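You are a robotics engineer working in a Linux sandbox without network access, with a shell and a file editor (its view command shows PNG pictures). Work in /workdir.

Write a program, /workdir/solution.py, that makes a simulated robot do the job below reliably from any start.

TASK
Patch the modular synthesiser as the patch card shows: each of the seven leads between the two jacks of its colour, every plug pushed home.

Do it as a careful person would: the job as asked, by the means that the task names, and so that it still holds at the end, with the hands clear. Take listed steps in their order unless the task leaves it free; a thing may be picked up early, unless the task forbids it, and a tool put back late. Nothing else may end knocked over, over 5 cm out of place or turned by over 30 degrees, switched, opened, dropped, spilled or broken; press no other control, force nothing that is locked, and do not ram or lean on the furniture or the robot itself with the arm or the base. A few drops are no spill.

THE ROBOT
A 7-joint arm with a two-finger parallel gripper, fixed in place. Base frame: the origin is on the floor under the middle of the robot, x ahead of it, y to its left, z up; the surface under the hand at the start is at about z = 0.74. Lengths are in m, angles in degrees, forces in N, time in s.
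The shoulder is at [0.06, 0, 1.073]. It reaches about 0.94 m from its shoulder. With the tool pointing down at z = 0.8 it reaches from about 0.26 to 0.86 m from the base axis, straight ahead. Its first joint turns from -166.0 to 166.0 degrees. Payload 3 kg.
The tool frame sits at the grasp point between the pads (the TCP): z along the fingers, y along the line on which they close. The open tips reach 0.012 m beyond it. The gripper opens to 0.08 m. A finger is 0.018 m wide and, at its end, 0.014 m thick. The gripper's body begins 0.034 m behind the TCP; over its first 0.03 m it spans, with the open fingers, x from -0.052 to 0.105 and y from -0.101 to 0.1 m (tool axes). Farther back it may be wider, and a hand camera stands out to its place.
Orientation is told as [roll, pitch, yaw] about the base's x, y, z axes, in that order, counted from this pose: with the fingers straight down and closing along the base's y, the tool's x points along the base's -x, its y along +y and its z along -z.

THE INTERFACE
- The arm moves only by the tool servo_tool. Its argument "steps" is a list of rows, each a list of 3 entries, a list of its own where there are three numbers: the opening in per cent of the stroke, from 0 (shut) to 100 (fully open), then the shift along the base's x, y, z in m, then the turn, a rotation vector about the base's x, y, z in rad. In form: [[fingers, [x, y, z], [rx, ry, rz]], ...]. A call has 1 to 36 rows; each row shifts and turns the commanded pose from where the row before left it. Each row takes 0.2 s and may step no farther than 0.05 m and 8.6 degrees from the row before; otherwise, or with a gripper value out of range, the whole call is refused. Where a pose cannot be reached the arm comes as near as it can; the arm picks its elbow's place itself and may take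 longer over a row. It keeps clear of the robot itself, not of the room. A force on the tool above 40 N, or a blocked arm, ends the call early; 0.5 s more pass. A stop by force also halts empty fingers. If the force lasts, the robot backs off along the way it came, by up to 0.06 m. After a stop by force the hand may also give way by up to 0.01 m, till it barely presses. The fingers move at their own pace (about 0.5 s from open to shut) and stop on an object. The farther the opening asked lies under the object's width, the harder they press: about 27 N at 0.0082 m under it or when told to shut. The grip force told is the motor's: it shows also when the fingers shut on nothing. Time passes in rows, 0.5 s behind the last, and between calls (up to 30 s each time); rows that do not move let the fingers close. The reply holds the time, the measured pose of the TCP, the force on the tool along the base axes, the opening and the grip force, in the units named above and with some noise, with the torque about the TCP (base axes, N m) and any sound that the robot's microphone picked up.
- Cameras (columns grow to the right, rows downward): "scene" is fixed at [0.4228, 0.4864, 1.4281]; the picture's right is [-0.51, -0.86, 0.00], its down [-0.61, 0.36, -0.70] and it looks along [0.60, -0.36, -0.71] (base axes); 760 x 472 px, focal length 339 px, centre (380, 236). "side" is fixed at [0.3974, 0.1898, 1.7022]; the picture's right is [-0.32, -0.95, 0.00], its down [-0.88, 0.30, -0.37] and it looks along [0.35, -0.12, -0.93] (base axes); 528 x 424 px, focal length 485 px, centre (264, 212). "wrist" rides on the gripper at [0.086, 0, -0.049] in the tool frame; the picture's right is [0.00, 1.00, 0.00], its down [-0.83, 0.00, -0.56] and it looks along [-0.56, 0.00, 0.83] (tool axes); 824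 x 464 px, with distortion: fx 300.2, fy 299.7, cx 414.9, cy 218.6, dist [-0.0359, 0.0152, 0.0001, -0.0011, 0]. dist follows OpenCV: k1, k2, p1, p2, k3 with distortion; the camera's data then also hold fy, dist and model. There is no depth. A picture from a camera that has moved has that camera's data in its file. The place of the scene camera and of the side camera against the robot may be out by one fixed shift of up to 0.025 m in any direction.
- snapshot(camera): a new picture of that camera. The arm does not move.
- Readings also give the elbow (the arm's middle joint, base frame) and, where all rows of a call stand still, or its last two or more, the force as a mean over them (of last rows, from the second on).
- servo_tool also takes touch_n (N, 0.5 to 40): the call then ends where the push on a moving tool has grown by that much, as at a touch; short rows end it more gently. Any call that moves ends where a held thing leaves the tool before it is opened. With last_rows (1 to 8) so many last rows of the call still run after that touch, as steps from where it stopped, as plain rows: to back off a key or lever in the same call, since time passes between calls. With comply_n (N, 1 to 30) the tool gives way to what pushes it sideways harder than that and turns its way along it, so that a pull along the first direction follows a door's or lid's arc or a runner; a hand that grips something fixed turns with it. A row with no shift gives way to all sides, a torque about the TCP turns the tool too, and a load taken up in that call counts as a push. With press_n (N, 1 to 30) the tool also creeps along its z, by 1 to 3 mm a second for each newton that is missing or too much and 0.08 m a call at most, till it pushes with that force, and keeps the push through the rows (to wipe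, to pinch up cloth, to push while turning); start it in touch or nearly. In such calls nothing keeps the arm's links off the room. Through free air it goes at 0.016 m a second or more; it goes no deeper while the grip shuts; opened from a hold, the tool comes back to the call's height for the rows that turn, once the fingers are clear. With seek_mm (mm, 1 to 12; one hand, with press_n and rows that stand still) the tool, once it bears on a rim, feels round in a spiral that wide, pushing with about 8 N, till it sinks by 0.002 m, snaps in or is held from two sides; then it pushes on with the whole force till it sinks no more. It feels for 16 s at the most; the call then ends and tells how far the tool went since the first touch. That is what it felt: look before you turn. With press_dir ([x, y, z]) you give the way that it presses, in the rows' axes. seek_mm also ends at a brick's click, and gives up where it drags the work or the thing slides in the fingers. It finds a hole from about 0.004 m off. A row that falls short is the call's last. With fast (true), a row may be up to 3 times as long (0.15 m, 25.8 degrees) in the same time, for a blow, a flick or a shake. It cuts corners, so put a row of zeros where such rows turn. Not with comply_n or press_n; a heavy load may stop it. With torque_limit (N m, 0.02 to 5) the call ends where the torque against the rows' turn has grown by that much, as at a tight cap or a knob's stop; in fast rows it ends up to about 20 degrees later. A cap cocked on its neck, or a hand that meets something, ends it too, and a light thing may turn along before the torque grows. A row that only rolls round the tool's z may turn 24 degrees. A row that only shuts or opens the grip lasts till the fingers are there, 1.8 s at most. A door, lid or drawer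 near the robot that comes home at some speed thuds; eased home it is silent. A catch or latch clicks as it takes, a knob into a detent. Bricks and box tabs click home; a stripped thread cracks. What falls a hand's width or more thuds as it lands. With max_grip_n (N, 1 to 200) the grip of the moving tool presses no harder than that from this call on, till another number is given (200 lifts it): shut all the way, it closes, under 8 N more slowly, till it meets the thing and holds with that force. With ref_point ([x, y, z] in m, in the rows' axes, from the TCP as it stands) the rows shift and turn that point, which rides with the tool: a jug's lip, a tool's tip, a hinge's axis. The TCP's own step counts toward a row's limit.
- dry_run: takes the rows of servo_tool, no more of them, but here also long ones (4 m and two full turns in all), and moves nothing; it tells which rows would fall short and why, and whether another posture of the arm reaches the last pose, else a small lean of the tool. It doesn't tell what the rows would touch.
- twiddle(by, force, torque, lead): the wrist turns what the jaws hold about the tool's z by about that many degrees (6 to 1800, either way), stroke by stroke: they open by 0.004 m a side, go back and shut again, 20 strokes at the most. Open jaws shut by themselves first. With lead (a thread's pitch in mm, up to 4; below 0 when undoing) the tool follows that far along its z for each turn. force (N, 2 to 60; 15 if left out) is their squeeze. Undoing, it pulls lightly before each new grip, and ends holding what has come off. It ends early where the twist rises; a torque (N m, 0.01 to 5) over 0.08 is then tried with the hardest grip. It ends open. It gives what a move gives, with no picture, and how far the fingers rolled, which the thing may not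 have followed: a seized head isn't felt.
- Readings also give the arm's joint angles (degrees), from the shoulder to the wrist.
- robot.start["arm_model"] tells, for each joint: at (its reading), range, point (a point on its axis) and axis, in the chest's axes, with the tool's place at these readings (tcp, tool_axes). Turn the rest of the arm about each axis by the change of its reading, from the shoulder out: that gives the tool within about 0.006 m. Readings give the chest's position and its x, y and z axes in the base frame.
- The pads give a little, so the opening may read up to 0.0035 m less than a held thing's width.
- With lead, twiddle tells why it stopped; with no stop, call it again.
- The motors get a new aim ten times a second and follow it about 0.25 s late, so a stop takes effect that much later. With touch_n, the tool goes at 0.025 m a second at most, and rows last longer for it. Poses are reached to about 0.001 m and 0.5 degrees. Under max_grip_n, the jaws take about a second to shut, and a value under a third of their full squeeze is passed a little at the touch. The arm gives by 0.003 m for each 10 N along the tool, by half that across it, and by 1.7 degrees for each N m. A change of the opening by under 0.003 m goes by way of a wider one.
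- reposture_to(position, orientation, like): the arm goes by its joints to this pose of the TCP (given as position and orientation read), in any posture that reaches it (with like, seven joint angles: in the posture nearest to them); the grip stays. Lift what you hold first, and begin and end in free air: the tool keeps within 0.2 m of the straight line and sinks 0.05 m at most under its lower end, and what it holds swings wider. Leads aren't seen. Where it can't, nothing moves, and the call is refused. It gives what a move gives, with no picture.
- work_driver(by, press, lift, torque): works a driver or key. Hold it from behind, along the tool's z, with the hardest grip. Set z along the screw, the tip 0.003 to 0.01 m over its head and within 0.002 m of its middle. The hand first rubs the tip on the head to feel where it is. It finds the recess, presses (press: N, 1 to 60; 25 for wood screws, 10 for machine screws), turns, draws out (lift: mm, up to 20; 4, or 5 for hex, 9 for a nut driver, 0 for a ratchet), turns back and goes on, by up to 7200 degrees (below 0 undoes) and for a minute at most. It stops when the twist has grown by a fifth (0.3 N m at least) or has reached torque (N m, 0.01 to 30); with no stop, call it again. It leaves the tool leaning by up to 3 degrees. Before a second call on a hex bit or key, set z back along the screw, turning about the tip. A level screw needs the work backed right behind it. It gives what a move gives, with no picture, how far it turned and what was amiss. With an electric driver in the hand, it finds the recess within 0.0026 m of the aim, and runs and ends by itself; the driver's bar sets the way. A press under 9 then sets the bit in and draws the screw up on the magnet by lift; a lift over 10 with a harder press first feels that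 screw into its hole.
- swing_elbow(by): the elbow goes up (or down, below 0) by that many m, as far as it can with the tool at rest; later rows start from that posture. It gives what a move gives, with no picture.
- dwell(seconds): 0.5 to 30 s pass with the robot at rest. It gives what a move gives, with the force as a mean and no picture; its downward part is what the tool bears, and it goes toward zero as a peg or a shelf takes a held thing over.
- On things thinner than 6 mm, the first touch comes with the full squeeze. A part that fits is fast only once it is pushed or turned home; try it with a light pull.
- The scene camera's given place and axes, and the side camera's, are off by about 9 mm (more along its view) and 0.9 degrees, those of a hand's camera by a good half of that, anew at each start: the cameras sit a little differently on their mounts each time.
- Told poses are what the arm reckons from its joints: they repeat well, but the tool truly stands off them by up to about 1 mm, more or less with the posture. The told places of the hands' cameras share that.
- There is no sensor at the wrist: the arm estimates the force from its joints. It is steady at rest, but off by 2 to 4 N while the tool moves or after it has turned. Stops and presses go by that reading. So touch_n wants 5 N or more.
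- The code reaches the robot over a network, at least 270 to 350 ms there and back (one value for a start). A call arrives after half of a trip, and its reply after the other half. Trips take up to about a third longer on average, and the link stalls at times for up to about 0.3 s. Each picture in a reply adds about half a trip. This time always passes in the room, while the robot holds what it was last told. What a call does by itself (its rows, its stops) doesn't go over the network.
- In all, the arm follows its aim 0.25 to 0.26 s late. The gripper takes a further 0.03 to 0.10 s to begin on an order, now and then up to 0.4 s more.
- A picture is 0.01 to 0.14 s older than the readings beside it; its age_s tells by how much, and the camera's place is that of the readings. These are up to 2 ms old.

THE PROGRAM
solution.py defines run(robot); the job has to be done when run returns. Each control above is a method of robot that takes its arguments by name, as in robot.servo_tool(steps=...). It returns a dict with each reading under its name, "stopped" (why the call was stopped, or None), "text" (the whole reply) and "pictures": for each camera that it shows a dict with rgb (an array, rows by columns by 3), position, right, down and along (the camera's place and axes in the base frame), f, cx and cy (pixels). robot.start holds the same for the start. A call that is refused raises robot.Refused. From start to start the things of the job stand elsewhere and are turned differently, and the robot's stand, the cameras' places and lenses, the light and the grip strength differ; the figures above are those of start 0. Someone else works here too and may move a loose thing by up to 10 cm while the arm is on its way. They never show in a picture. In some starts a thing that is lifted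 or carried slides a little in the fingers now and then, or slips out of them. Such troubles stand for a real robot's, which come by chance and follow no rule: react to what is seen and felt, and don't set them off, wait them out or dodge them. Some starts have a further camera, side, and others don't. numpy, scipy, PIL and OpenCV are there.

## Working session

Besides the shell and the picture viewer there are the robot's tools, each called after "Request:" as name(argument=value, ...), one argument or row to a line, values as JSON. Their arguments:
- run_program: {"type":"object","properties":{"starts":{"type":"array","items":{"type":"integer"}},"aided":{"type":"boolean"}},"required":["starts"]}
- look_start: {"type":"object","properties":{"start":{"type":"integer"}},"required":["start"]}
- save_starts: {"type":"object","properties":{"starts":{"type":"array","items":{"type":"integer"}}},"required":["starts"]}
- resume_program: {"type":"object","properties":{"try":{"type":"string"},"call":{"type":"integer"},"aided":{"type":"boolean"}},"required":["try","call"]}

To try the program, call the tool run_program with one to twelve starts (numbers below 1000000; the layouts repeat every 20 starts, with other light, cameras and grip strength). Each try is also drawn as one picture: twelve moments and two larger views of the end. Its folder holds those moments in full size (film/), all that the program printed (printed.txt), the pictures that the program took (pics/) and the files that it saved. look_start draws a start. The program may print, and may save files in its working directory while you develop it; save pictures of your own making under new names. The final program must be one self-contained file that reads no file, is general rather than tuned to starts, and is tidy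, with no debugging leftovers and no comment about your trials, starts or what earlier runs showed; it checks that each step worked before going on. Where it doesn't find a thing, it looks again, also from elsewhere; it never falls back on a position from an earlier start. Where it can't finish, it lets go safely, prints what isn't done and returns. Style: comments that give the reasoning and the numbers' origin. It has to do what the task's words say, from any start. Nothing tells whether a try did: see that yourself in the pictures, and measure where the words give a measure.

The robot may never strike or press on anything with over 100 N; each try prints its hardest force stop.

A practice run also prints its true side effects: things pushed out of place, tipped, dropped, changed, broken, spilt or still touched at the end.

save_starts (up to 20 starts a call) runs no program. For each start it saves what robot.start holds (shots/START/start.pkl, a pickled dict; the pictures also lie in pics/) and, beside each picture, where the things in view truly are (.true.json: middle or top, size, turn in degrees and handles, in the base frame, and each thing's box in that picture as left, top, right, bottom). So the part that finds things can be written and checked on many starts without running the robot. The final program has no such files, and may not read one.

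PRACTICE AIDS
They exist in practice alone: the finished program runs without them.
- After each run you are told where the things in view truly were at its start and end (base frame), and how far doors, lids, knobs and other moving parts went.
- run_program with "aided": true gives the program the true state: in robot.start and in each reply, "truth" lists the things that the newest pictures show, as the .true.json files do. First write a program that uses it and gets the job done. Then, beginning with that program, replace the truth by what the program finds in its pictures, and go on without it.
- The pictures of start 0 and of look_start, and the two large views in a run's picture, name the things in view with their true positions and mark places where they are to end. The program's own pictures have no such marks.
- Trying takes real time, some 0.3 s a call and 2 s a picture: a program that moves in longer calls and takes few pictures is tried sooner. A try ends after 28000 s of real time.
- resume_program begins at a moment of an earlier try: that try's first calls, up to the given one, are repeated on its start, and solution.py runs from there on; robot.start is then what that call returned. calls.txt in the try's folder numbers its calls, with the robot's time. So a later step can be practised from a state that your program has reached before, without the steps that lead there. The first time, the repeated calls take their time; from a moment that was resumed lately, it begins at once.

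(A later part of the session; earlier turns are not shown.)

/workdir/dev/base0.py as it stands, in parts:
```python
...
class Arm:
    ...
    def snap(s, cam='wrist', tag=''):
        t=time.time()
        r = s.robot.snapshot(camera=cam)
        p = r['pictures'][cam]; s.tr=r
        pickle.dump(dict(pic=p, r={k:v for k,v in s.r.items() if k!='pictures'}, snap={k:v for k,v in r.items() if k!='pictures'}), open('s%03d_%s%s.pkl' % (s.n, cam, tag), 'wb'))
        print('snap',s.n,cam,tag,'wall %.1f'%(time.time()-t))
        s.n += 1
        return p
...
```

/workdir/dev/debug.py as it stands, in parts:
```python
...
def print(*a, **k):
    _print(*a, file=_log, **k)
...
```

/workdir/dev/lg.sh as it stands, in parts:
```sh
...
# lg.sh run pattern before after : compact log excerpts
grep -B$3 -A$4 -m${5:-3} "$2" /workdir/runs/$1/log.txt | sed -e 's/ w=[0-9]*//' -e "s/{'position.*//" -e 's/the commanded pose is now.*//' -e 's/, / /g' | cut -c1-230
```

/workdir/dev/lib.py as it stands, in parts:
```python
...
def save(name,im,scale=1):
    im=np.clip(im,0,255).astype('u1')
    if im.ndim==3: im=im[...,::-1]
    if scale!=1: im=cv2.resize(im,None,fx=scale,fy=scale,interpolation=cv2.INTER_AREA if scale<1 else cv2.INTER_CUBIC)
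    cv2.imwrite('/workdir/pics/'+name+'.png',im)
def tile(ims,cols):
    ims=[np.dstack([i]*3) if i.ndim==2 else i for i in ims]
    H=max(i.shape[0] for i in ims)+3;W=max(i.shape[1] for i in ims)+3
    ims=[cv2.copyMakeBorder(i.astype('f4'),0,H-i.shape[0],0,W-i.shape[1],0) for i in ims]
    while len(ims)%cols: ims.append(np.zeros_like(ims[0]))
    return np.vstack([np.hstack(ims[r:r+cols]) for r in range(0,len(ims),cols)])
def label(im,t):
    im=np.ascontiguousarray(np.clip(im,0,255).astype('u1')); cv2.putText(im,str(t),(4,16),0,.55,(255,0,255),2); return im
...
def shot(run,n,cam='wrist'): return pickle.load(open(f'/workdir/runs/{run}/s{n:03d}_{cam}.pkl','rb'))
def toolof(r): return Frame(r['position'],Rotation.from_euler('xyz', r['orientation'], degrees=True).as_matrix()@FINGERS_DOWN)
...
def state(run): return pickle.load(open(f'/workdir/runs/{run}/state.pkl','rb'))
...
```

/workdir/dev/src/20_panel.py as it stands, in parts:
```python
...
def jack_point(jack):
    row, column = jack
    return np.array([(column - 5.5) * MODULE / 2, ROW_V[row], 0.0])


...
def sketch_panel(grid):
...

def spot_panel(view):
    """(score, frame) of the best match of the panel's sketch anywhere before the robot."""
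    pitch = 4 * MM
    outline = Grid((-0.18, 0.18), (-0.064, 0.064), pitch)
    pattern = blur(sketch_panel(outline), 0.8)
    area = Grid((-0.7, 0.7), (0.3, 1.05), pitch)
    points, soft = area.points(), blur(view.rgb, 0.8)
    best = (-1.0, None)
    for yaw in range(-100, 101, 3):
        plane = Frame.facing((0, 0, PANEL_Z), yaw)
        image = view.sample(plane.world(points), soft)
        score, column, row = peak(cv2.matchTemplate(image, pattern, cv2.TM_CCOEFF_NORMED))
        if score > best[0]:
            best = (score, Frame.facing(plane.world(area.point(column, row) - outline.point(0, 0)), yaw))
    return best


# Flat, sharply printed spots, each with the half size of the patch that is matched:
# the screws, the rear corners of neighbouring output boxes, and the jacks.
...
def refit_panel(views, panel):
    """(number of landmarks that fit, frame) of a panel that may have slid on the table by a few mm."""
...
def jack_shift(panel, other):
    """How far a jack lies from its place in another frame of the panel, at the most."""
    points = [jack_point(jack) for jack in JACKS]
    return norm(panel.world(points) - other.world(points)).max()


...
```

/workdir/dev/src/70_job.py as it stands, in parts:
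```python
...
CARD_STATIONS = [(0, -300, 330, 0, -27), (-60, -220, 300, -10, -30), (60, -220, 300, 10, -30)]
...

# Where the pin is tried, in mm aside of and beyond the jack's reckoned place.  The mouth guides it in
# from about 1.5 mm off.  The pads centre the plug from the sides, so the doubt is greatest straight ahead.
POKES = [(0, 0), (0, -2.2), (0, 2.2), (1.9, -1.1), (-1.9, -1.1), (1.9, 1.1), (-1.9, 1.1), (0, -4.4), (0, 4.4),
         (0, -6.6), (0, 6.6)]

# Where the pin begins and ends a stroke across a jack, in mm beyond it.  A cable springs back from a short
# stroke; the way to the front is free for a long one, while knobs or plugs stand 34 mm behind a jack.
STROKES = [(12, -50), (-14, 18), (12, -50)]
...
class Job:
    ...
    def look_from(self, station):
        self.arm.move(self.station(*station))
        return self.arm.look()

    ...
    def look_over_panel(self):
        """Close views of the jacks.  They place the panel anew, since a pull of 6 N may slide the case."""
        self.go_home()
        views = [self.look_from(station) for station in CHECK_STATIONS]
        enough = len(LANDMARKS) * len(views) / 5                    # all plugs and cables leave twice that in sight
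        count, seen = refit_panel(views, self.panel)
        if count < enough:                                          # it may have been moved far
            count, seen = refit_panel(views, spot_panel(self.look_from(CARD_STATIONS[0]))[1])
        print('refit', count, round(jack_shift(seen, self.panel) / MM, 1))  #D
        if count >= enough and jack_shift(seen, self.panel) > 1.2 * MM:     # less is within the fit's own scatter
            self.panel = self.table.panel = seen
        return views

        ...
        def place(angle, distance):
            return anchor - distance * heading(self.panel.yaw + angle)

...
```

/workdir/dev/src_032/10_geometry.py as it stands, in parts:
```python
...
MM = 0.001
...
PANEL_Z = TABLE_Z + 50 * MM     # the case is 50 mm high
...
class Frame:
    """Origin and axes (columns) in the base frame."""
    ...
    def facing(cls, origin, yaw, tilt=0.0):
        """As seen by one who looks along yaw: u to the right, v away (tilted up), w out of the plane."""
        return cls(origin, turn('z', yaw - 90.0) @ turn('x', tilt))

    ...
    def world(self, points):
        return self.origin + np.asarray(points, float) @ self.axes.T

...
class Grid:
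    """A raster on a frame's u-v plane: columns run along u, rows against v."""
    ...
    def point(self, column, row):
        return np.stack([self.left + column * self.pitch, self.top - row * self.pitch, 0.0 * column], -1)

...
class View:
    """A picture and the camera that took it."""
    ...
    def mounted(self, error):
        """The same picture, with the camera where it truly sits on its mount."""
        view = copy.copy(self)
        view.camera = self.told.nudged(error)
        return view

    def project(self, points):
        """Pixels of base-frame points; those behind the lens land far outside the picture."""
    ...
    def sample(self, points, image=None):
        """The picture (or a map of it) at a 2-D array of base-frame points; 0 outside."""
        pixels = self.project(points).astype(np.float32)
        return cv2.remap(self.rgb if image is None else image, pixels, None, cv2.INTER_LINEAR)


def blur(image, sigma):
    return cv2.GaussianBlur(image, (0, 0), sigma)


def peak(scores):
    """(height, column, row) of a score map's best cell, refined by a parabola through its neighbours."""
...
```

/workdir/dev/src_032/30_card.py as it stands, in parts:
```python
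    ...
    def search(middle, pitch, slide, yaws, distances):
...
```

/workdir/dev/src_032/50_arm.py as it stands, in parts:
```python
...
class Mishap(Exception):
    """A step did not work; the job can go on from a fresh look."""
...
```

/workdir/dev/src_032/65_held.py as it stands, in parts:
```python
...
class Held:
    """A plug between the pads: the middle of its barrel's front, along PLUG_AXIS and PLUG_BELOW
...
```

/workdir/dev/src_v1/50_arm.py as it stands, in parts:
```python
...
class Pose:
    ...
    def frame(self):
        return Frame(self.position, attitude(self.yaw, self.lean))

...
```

```bash
cd /workdir; python3 - <<'E'
p='dev/src/20_panel.py'; s=open(p).read()
old=s[s.index('def spot_panel(view):'):s.index('# Flat, sharply printed spots')]
new='''def spot_panel(view, near=None):
    """(score, frame) of the best match of the panel's sketch: anywhere before the robot, or near a frame."""
    pitch = 4 * MM
    outline = Grid((-0.18, 0.18), (-0.064, 0.064), pitch)
    pattern = blur(sketch_panel(outline), 0.8)
    if near:                                    # things are moved by 0.1 m at the most
        origin, area, yaws = near.origin, Grid((-0.3, 0.3), (-0.18, 0.18), pitch), near.yaw + np.arange(-30, 31, 3)
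    else:
        origin, area, yaws = (0, 0, PANEL_Z), Grid((-0.7, 0.7), (0.3, 1.05), pitch), range(-100, 101, 3)
    points, soft = area.points(), blur(view.rgb, 0.8)
    best = (-1.0, None)
    for yaw in yaws:
        plane = Frame.facing(origin, yaw)
        image = view.sample(plane.world(points), soft)
        score, column, row = peak(cv2.matchTemplate(image, pattern, cv2.TM_CCOEFF_NORMED))
        if score > best[0]:
            best = (score, Frame.facing(plane.world(area.point(column, row) - outline.point(0, 0)), yaw))
    return best


'''
s=s.replace(old,new); open(p,'w').write(s)
p='dev/src/70_job.py'; s=open(p).read()
s=s.replace('''spot_panel(self.look_from(CARD_STATIONS[0]))[1])
''','''spot_panel(self.look_from(CARD_STATIONS[0]), self.panel)[1])
''').replace('''        if count >= enough and jack_shift(seen, self.panel) > 1.2 * MM:     # less is within the fit's own scatter
''','''        if count < enough:
            raise Mishap('the synthesiser does not show where it stood')
        if jack_shift(seen, self.panel) > 1.2 * MM:                 # less is within the fit's own scatter
''')
open(p,'w').write(s)
E
cat > dev/t45.py <<'E'
exec(open('/workdir/dev/lib.py').read())
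for run in sys.argv[1:]:
    st=state(run); W=Frame(*st['panel']); L=open(f'/workdir/runs/{run}/log.txt').read()
    m=re.search(r'\npanel \[([^\]]*)\] (\S+)',L); P=Frame.facing(np.array(m.group(1).split(),float),float(m.group(2)))
    parts=L.split('\nrefit ')
    for i,part in enumerate(parts[:-1]):
        if int(parts[i+1].split()[0])>=29 or i>12: continue
        ns=[int(n) for n in re.findall(r'#(\d+) snap',part)[-4:]]
        V=[View(shot(run,n)['pic']).mounted(st['mount']) for n in ns]
        sc,g=spot_panel(V[3],W); c,f=refit_panel(V[:3],g)
        print(run,ns[-1],'%.2f %.0f'%(sc,jack_shift(g,P)/MM),c,'%.1f'%(jack_shift(f,P)/MM))
E
python3 dev/t45.py 033_start141 033_start144
cat > dev/t46.py <<'E'
exec(open('/workdir/dev/lib.py').read())
for run in sys.argv[1:]:
    st=state(run); P=Frame(*st['panel']); L=open(f'/workdir/runs/{run}/log.txt').read()
    cs=[[int(n) for n in re.findall(r'#(\d+) snap',part)[-3:]] for part in L.split('\ncheck ')[:-1]]
    print(run,[refit_panel([View(shot(run,n)['pic']).mounted(st['mount']) for n in c],P)[0] for c in cs[-8:]])
E
python3 dev/t46.py 029_start105 029_start101
```

```text
033_start141 481 0.62 5 92 0.6
033_start141 492 0.62 4 94 0.7
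033_start141 520 0.62 4 94 0.7
033_start141 610 0.62 5 93 0.7
033_start141 620 0.62 5 93 0.6
033_start141 646 0.62 4 92 0.8
033_start141 672 0.62 5 79 0.5
033_start141 698 0.62 5 92 0.5
033_start141 724 0.62 5 91 0.6
033_start141 750 0.62 5 89 0.6
033_start141 776 0.61 5 93 0.4
033_start144 385 0.62 5 85 0.8
033_start144 396 0.61 5 85 1.0
033_start144 426 0.62 5 87 1.0
033_start144 455 0.62 5 85 0.9
033_start144 549 0.61 5 85 0.9
033_start144 559 0.61 5 84 1.0
033_start144 585 0.62 5 85 0.9
033_start144 611 0.61 5 87 0.9
033_start144 637 0.62 5 81 1.0
033_start144 663 0.61 5 82 0.9
033_start144 689 0.61 5 82 1.0
029_start105 [74, 76, 76, 76, 68, 66, 67, 63]
029_start101 [85, 85, 85, 87, 65, 69, 73, 70]
```

```bash
cd /workdir; cat > dev/t47.py <<'E'
exec(open('/workdir/dev/lib.py').read())
def marks(run,n,jack,crop=(250,400,355,475),sc=3):
    st=state(run); P=Frame(*st['panel']); s=shot(run,n); v=View(s['pic']).mounted(st['mount']); T=toolof(s['r'])
    L=open(f'/workdir/runs/{run}/log.txt').read()
    m=re.search(r'#%d snap[^\n]*\nheld \w+ (\S+) (\S+) (\S+)'%n,L); h=Held(float(m[1])*MM,float(m[2])*MM,float(m[3]))
    im=cv2.resize(np.clip(v.rgb*1.5,0,255)[crop[0]:crop[1],crop[2]:crop[3]],None,fx=sc,fy=sc,interpolation=cv2.INTER_CUBIC)
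    for p,c in ((P.world(jack_point(jack)),(0,255,0)),(T.world(h.tip),(255,0,255)),(T.world(h.front),(255,255,0))):
        x,y=(v.project(p)-(crop[2],crop[0])+.5)*sc-.5; cv2.circle(im,(int(round(x)),int(round(y))),2,c,-1)
    return label(im,f'{run[-3:]}:{n}')
ims=[marks('033_start135',n,('front',4)) for n in (273,278,283,298,330,366)]+[marks('032_start132',n,('front',4)) for n in (191,196,201,216,248,305)]
save('a',tile(ims,6))
E
python3 dev/t47.py; grep '^card' runs/032_start132/log.txt;  awk '/#273 /,/#331 /' runs/033_start135/log.txt | sed 's/ w=[0-9]*//; s/ e=\[[^]]*\]//; s/ q=\[[^]]*\]//' | cut -c1-130 | grep -E '^(poke|held|brush|lane|fold)|touch_n'
```

```text
card {'red': [('back', 4), ('front', 0)], 'orange': [('back', 8), ('front', 1)], 'yellow': [('back', 5), ('front', 2)], 'green': [('back', 7), ('front', 3)], 'blue': [('back', 6), ('front', 4)], 'purple': [('back', 10), ('front', 6)], 'pink': [('back', 11), ('front', 9)]}
held blue 19.3 8.3 -0.5 from 19.7 10.4 6.0 1.58
   #276 servo[5] t=521.8 p=[0.5189, -0.3024, 0.8226] o=[0.0, -45.1, -19.2] f=[-0.4, 1.2, 1.9] g=0.0090 {'touch_n': 11} ["stopped i
poke 0.0 0.0 0.6 2 0
held blue 19.6 7.4 -3.5 from 19.3 8.3 -0.5 1.55
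   #281 servo[6] t=528.5 p=[0.518, -0.3022, 0.822] o=[0.2, -46.1, -19.0] f=[-2.8, 1.4, 0.4] g=0.0090 {'touch_n': 11} ["stopped in 
poke -2.1 0.7 1.5 -2 2
held blue 19.4 7.1 -4.5 from 19.6 7.4 -3.5 1.55
   #286 servo[6] t=535.1 p=[0.5214, -0.3038, 0.8233] o=[0.2, -46.3, -19.1] f=[-0.1, 0.7, 1.7] g=0.0090 {'touch_n': 11} ["stopped i
poke 2.1 -0.7 -0.1 3 3
held blue 19.6 6.9 -5.0 from 19.4 7.1 -4.5 1.59
   #291 servo[6] t=541.8 p=[0.5188, -0.3053, 0.8232] o=[0.3, -46.3, -19.2] f=[0.1, 0.8, 0.4] g=0.0090 {'touch_n': 11} ["stopped in
poke -1.7 -1.4 0.2 1 4
held blue 19.5 7.1 -4.5 from 19.6 6.9 -5.0 1.5
   #296 servo[6] t=548.3 p=[0.5205, -0.3005, 0.8233] o=[-0.2, -45.9, -19.3] f=[-0.6, 0.4, 4.9] g=0.0090 {'touch_n': 11} ["stopped 
poke -0.4 2.2 -0.0 6 3
held blue 19.5 6.9 -5.0 from 19.5 7.1 -4.5 1.58
   #301 servo[6] t=554.9 p=[0.5211, -0.3051, 0.8235] o=[0.0, -46.2, -19.1] f=[-0.4, -1.1, 0.5] g=0.0090 {'touch_n': 11} ["stopped 
poke 0.4 -2.2 -0.2 -1 4
brush (12, -50)
   #304 servo[8] t=560.2 p=[0.5322, -0.3069, 0.8258] o=[0.0, -46.2, -19.1] f=[-0.3, 1.4, 2.0] g=0.0090 {'touch_n': 8} 
   #305 servo[16] t=564.3 p=[0.4754, -0.2862, 0.8255] o=[0.1, -45.6, -19.3] f=[-0.3, -0.7, -1.3] g=0.0090 {'touch_n': 8} 
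held blue 19.6 7.2 -4.0 from 19.5 6.9 -5.0 1.52
   #308 servo[6] t=571.2 p=[0.5222, -0.3015, 0.8236] o=[0.1, -46.4, -19.3] f=[-0.2, 0.3, 0.5] g=0.0090 {'touch_n': 11} ["stopped i
poke 1.7 1.4 -0.2 2 3
held blue 19.9 7.5 -3.0 from 19.6 7.2 -4.0 1.62
   #313 servo[6] t=577.8 p=[0.5147, -0.3015, 0.8238] o=[0.7, -46.4, -19.9] f=[0.5, 0.1, -0.1] g=0.0090 {'touch_n': 11} ["stopped i
poke -4.2 1.4 -0.1 0 2
held blue 20.2 7.2 -4.0 from 19.9 7.5 -3.0 1.53
   #318 servo[5] t=584.4 p=[0.5243, -0.3045, 0.8239] o=[0.3, -46.4, -18.9] f=[0.0, -0.5, 0.7] g=0.0090 {'touch_n': 11} ["stopped i
poke 4.2 -1.4 0.1 0 3
held blue 20.3 7.3 -3.5 from 20.2 7.2 -4.0 1.58
   #323 servo[5] t=590.5 p=[0.5141, -0.3007, 0.8241] o=[0.3, -46.0, -19.6] f=[-0.8, 0.8, 2.7] g=0.0090 {'touch_n': 11} ["stopped i
poke -6.2 2.2 0.1 4 2
held blue 20.0 7.3 -3.5 from 20.3 7.3 -3.5 1.55
   #328 servo[6] t=597.2 p=[0.5263, -0.3055, 0.824] o=[0.0, -46.1, -19.1] f=[-1.4, -0.8, -0.5] g=0.0090 {'touch_n': 11} ["stopped 
poke 6.2 -2.2 -0.2 -3 2
held blue 19.7 7.2 -4.0 from 20.0 7.3 -3.5 1.55
```

View /workdir/pics/a.png

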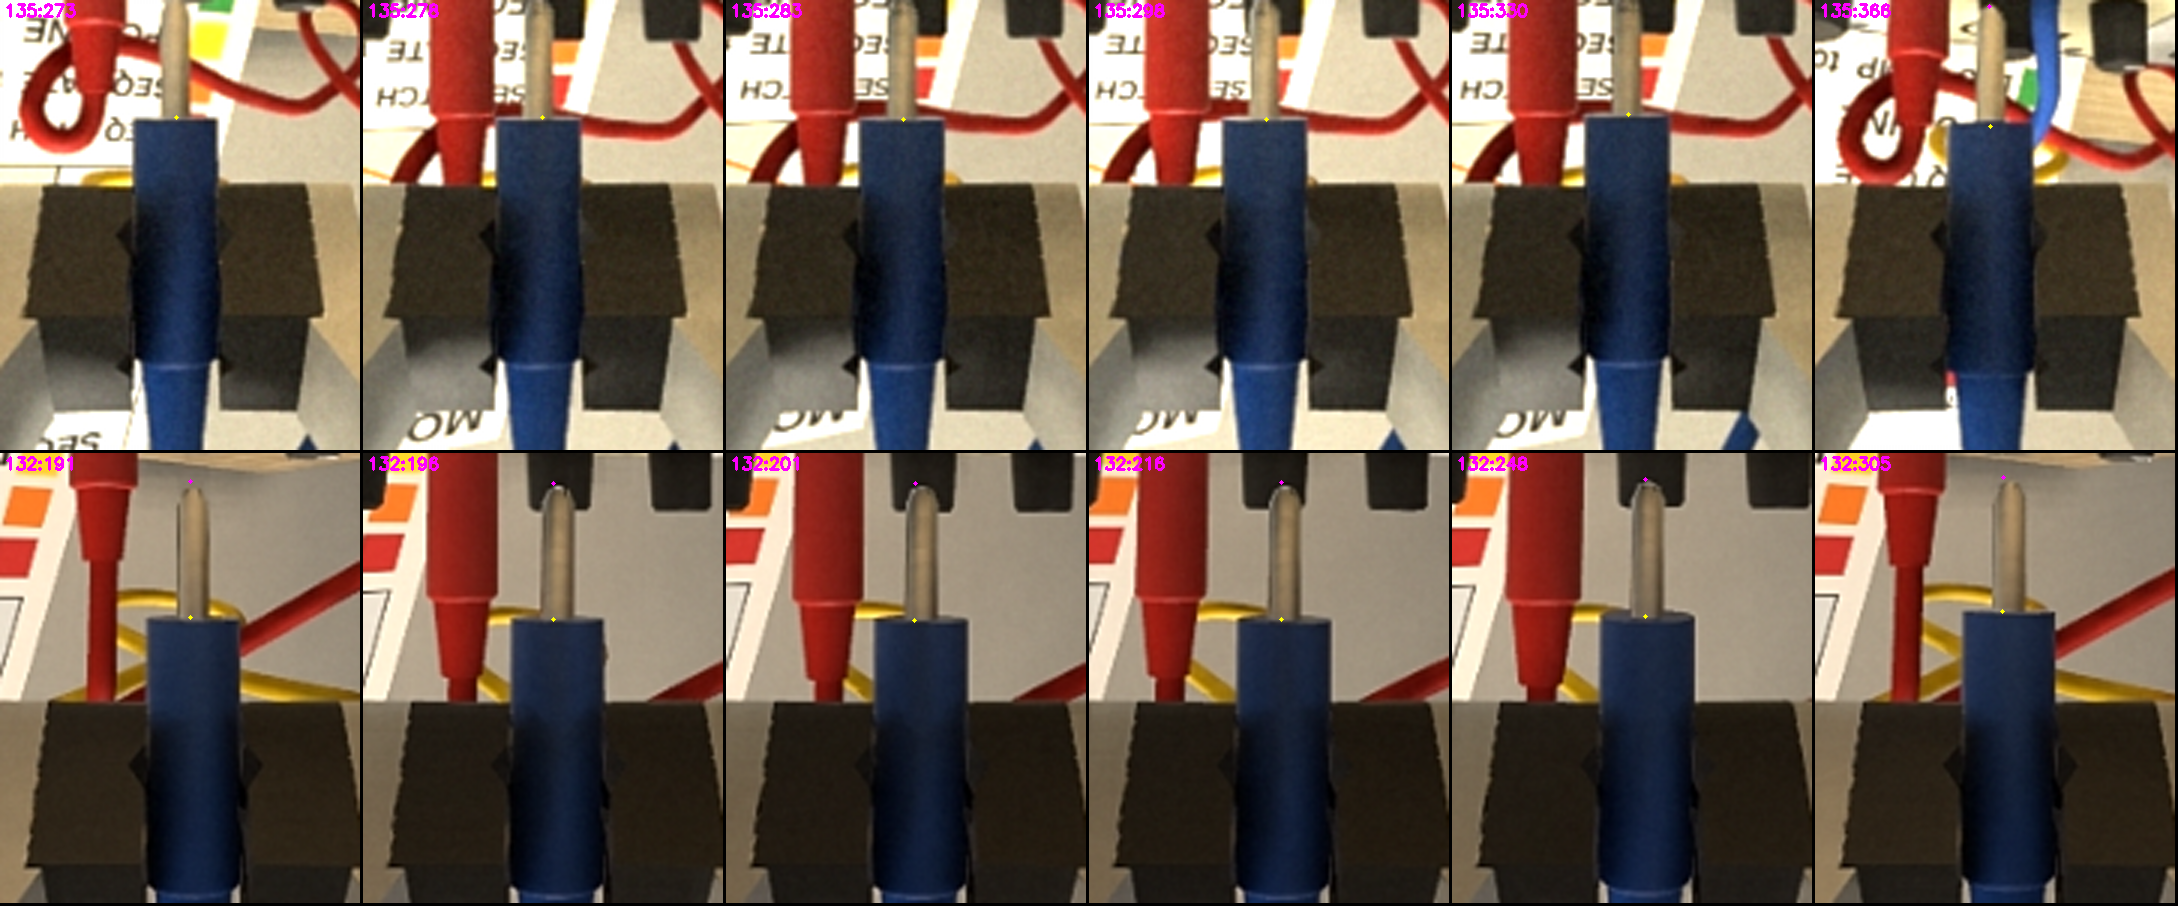

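```bash
cd /workdir; python3 - <<'E'
p='dev/src/70_job.py'; s=open(p).read()
old=s[s.index("# Where the pin is tried"):s.index("# Where the pin begins and ends a stroke")]
new='''# Where the pin is tried, in mm aside of and beyond the jack's reckoned place.  The mouth guides it in
# from about 1.5 mm off.  The pads centre the plug from the sides, so the doubt is greatest straight ahead:
# each degree of error in the plug's tilt is 0.6 mm there, and the fit tends to put the tip too near.
POKES = [(0, 0), (0, -2.2), (0, -3.8), (0, 2), (0, -1.1), (0, -5.4), (1.8, -2), (-1.8, -2), (0, 4),
         (1.8, 0.4), (-1.8, 0.4), (0, -7), (0, 6)]

'''
s=s.replace(old,new); open(p,'w').write(s)
E
rm -rf dev/src_034; cp -r dev/src dev/src_034; dev/final.sh; awk 'length>120{print FILENAME": "FNR}' solution.py; grep -n -i -E '#.*(start [0-9]|trial|run [0-9]|earlier|debug|todo|seen in|so far)' solution.py; cat dev/src/25_colour.py dev/src/30_card.py; python3 - <<'E'
import ast,re
src=open('/workdir/solution.py').read(); t=ast.parse(src)
names=set()
for n in ast.walk(t):
    if isinstance(n,(ast.FunctionDef,ast.ClassDef)): names.add(n.name)
for n in t.body:
    if isinstance(n,ast.Assign):
        for x in ast.walk(n.targets[0]):
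            if isinstance(x,ast.Name): names.add(x.id)
print('unused', [n for n in names if len(re.findall(r'\b'+n+r'\b',src))<2])
for f in ast.walk(t):
    if isinstance(f,ast.FunctionDef):
        st={x.id for x in ast.walk(f) if isinstance(x,ast.Name) and isinstance(x.ctx,ast.Store)}|{a.arg for a in f.args.args}
        ld={x.id for x in ast.walk(f) if isinstance(x,ast.Name) and isinstance(x.ctx,ast.Load)}
        if st-ld-{'_','self'}: print(f.name, st-ld-{'_','self'})
E
```

```text
1823:            print(f'Not done: no lead is patched, because {self.trouble}.')
1838:            print(f"Not done: {'; '.join(faults)}. The last trouble: {self.trouble}.")
1840:            print('All seven leads are patched as the card shows, and every plug is home.')
 1844 11394 92005 solution.py
1644:            if gap < 6 * MM:                    # it is so far in that it stands by itself, and upright


# ---------------------------------------------------------------- colours
# A hue is (log red/green, log blue/green), less that of the panel's grey modules.  This takes
# out the light and the camera's cast; what is left was measured on the card and the leads.

HUES = {'red': (1.0, -0.07), 'orange': (0.57, -0.72), 'yellow': (0.15, -1.12), 'green': (-0.66, -0.57),
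        'blue': (-0.44, 0.62), 'purple': (0.44, 0.8), 'pink': (0.5, 0.24)}
COLOURS = list(HUES)
WOOD = np.array([0.12, -0.22], np.float32)


def hue(rgb):
    logs = np.log(rgb + 6.0)                    # the offset keeps the grain of dark pixels down
    return logs[..., ::2] - logs[..., 1:2]


def measure_grey(views, panel):
    """The hue of the bare strip between the jack rows of the three grey modules."""
    strip = [[(u + step * MM, -19 * MM, 0.0) for step in range(-20, 21, 4)] for u in MODULE_US[[0, 2, 5]]]
    samples = np.concatenate([view.sample(panel.world(strip)).reshape(-1, 3) for view in views])
    return np.median(hue(samples[samples.min(1) > 20]), axis=0)


def classify(hues):
    """For a map of hues: the lead whose colour lies in each one's direction from bare wood,
    and how much of the pixel it covers (0 to 1).  Grain and glare stay under a fifth of the way."""
    ways = (np.array(list(HUES.values())) - WOOD).astype(np.float32)
    number = ((blur(hues, 1.0) - WOOD) @ (ways / norm(ways)[:, None]).T).argmax(-1)
    share = ((hues - WOOD) * (ways / norm(ways)[:, None] ** 2)[number]).sum(-1)
    return number, np.clip((share - 0.2) / 0.55, 0, 1)


# ---------------------------------------------------------------- the patch card
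# An A3 sheet that stands at 60 degrees.  Its frame has the origin in the middle of the
# lower edge and v up the sheet.  It shows the modules as stripes and each jack as a dot.

CARD_SIZE = np.array([420, 297]) * MM
CARD_TILT = 60.0
CARD_STRIPE = 66 * MM
CARD_ROW_V = {'back': 209 * MM, 'front': 151 * MM}


def dot_point(jack):
    row, column = jack
    return np.array([(column - 5.5) * CARD_STRIPE / 2, CARD_ROW_V[row], 0.0])


def sketch_card(grid):
    """What any patch card shows; the dots' colours are left open."""
    sketch = Sketch(grid, (235, 232, 222))
    for number, tint in enumerate(MODULE_TINTS):
        middle = ((number - 2.5) * CARD_STRIPE, 185 * MM)
        sketch.box(middle, (33.5 * MM, 81 * MM), 110)
        sketch.box(middle, (32.5 * MM, 80 * MM), 0.95 * np.array(tint))
    for jack in JACKS:
        sketch.disc(dot_point(jack), 8 * MM, 140)
    for entry in range(7):                      # the legend: a swatch and a line of text for each lead
        u, v = (-190 + 206 * (entry // 4)) * MM, (86 - 22 * (entry % 4)) * MM
        sketch.box((u, v), 8.5 * MM, 120)
        sketch.box((u + 96 * MM, v), (82 * MM, 4.5 * MM), 180)
    return sketch.image


def spot_card(view, panel):
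    """The frame of the best match of the card's sketch behind the synthesiser."""
    soft = blur(view.rgb, 0.7)

    def search(middle, pitch, slide, yaws, distances):
        v_range = (0.03, 0.225)                 # the synthesiser may hide the foot, the fingers the top
        pattern = blur(sketch_card(Grid((-0.204, 0.204), v_range, pitch)), 0.8)
        points = Grid((-0.204 - slide, 0.204 + slide), v_range, pitch).points()
        best = (-1.0, None)
        for yaw in middle.yaw + yaws:
            for distance in distances:
                plane = Frame.facing(middle.origin + distance * heading(yaw), yaw, CARD_TILT)
                scores = cv2.matchTemplate(view.sample(plane.world(points), soft), pattern, cv2.TM_CCOEFF_NORMED)
                score, column, _ = peak(scores)
                if score > best[0]:
                    best = (score, Frame(plane.world([column * pitch - slide, 0, 0]), plane.axes))
        return best[1]

    behind = Frame.facing(raised(panel.origin, TABLE_Z), panel.yaw)
    card = search(behind, 6 * MM, 0.21, np.arange(-30, 31, 3), np.arange(0.07, 0.34, 0.009))
    return search(card, 3 * MM, 0.012, np.arange(-3, 4), np.arange(-8, 9, 2) * MM)


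def read_card(view, card, grey):
    """{colour: its two jacks}, or None unless each colour is on just two dots."""
    spots = Grid((-4 * MM, 4 * MM), (-4 * MM, 4 * MM), 2 * MM).points().reshape(-1, 3)
    dots = view.sample(card.world([dot_point(jack) + spots for jack in JACKS]))
    known = np.array(list(HUES.values()) + [(0.0, 0.0)])        # unused jacks are white
    nearest = norm(np.median(hue(dots) - grey, axis=1)[:, None] - known).argmin(1)
    patch = {colour: [jack for jack, number in zip(JACKS, nearest) if number == COLOURS.index(colour)]
             for colour in COLOURS}
    return patch if all(len(jacks) == 2 for jacks in patch.values()) else None
unused []
```

Request:
run_program(
  starts=[203,207],
)

```text
start 203: the program ran to its end; ended at 1169 s after 651 calls; force stops 0; side effects: none; picture: runs/034_start203/film.png
truly, at the start (base frame, m): red modular lead middle [0.747, 0.428, 0.743]; red patch plug middle [0.754, 0.32, 0.745], turned 172.0 degrees; red patch plug middle [0.795, 0.331, 0.745], turned 176.0 degrees; blue modular lead middle [0.663, 0.418, 0.743]; blue patch plug middle [0.649, 0.31, 0.745], turned 14.0 degrees; blue patch plug middle [0.691, 0.313, 0.745], turned 163.0 degrees; pink modular lead middle [0.571, 0.34, 0.743]; pink patch plug middle [0.518, 0.245, 0.745], turned -8.0 degrees; pink patch plug middle [0.558, 0.232, 0.745], turned 141.0 degrees; yellow modular lead middle [0.432, 0.279, 0.743]; yellow patch plug middle [0.394, 0.177, 0.745], turned 1.0 degrees; yellow patch plug middle [0.436, 0.171, 0.745], turned 56.0 degrees; green modular lead middle [0.724, -0.3, 0.744]; green patch plug middle [0.731, -0.191, 0.745], turned 164.0 degrees; green patch plug middle [0.771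, -0.202, 0.745], turned -12.0 degrees; orange modular lead middle [0.699, -0.311, 0.744]
truly, at the end (base frame, m): red modular lead middle [0.636, 0.151, 0.826]; red patch plug middle [0.62, 0.213, 0.802], turned -142.0 degrees; red patch plug middle [0.66, 0.103, 0.801], turned 83.0 degrees; blue modular lead middle [0.7, 0.098, 0.841]; blue patch plug middle [0.626, 0.101, 0.801], turned -143.0 degrees; blue patch plug middle [0.663, 0.047, 0.801], turned -166.0 degrees; pink modular lead middle [0.705, -0.038, 0.851]; pink patch plug middle [0.634, -0.039, 0.801], turned -146.0 degrees; pink patch plug middle [0.671, -0.093, 0.801], turned -164.0 degrees; yellow modular lead middle [0.692, 0.129, 0.824]; yellow patch plug middle [0.623, 0.157, 0.801], turned -168.0 degrees; yellow patch plug middle [0.662, 0.075, 0.801], turned -17.0 degrees; green modular lead middle [0.66, 0.03, 0.836]; green patch plug middle [0.625, 0.129, 0.801], turned 8.0 degrees; green patch plug middle [0.665, 0.019, 0.802], turned -31.0 degrees; orange modular lead middle [0.651, 0.091, 0.85]
All seven leads are patched as the card shows, and every plug is home.

start 207: the program ran to its end; ended at 1583 s after 849 calls; force stops 0; side effects: none; picture: runs/034_start207/film.png
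truly, at the start (base frame, m): red modular lead middle [0.811, 0.373, 0.743]; red patch plug middle [0.825, 0.266, 0.745], turned 39.0 degrees; red patch plug middle [0.865, 0.279, 0.745], turned 173.0 degrees; blue modular lead middle [0.802, 0.257, 0.743]; blue patch plug middle [0.786, 0.164, 0.745], turned -15.0 degrees; blue patch plug middle [0.825, 0.148, 0.745], turned 151.0 degrees; pink modular lead middle [0.631, 0.386, 0.743]; pink patch plug middle [0.624, 0.277, 0.745], turned 18.0 degrees; pink patch plug middle [0.666, 0.283, 0.745], turned 167.0 degrees; yellow modular lead middle [0.487, 0.219, 0.743]; yellow patch plug middle [0.506, 0.112, 0.745], turned 32.0 degrees; yellow patch plug middle [0.545, 0.128, 0.745], turned 86.0 degrees; green modular lead middle [0.767, -0.354, 0.743]; green patch plug middle [0.769, -0.246, 0.745], turned 162.0 degrees; green patch plug middle [0.81, -0.255, 0.745], turned 11.0 degrees; orange modular lead middle [0.763, -0.2, 0.743]
truly, at the end (base frame, m): red modular lead middle [0.682, 0.14, 0.842]; red patch plug middle [0.617, 0.173, 0.801], turned 10.0 degrees; red patch plug middle [0.658, 0.064, 0.802], turned -27.0 degrees; blue modular lead middle [0.688, 0.069, 0.847]; blue patch plug middle [0.625, 0.061, 0.801], turned -144.0 degrees; blue patch plug middle [0.662, 0.008, 0.801], turned -72.0 degrees; pink modular lead middle [0.687, -0.112, 0.835]; pink patch plug middle [0.671, -0.132, 0.801], turned 71.0 degrees; pink patch plug middle [0.634, -0.078, 0.801], turned 31.0 degrees; yellow modular lead middle [0.684, 0.112, 0.85]; yellow patch plug middle [0.621, 0.117, 0.801], turned 12.0 degrees; yellow patch plug middle [0.66, 0.036, 0.801], turned -32.0 degrees; green modular lead middle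 [0.69, 0.047, 0.843]; green patch plug middle [0.664, -0.02, 0.802], turned 30.0 degrees; green patch plug middle [0.622, 0.089, 0.801], turned 22.0 degrees; orange modular lead middle [0.681, 0.055, 0.861]
All seven leads are patched as the card shows, and every plug is home.
```

```bash
cd /workdir; cat dev/src/*.py | grep -v '#D$' | diff - solution.py && echo "solution.py is the final build"; md5sum solution.py; ls runs | tail -5; ls runs/034_start203/film; tail -2 runs/034_start20*/printed.txt
```

```text
solution.py is the final build
678bfeb17433ec1bc8702337e662097d  solution.py
033_start135
033_start141
033_start144
034_start203
034_start207
00_0s.png
01_39s.png
02_90s.png
03_131s.png
04_184s.png
05_291s.png
06_404s.png
07_622s.png
08_727s.png
09_851s.png
10_1048s.png
11_1169s.pngtail: option used in invalid context -- 2
```

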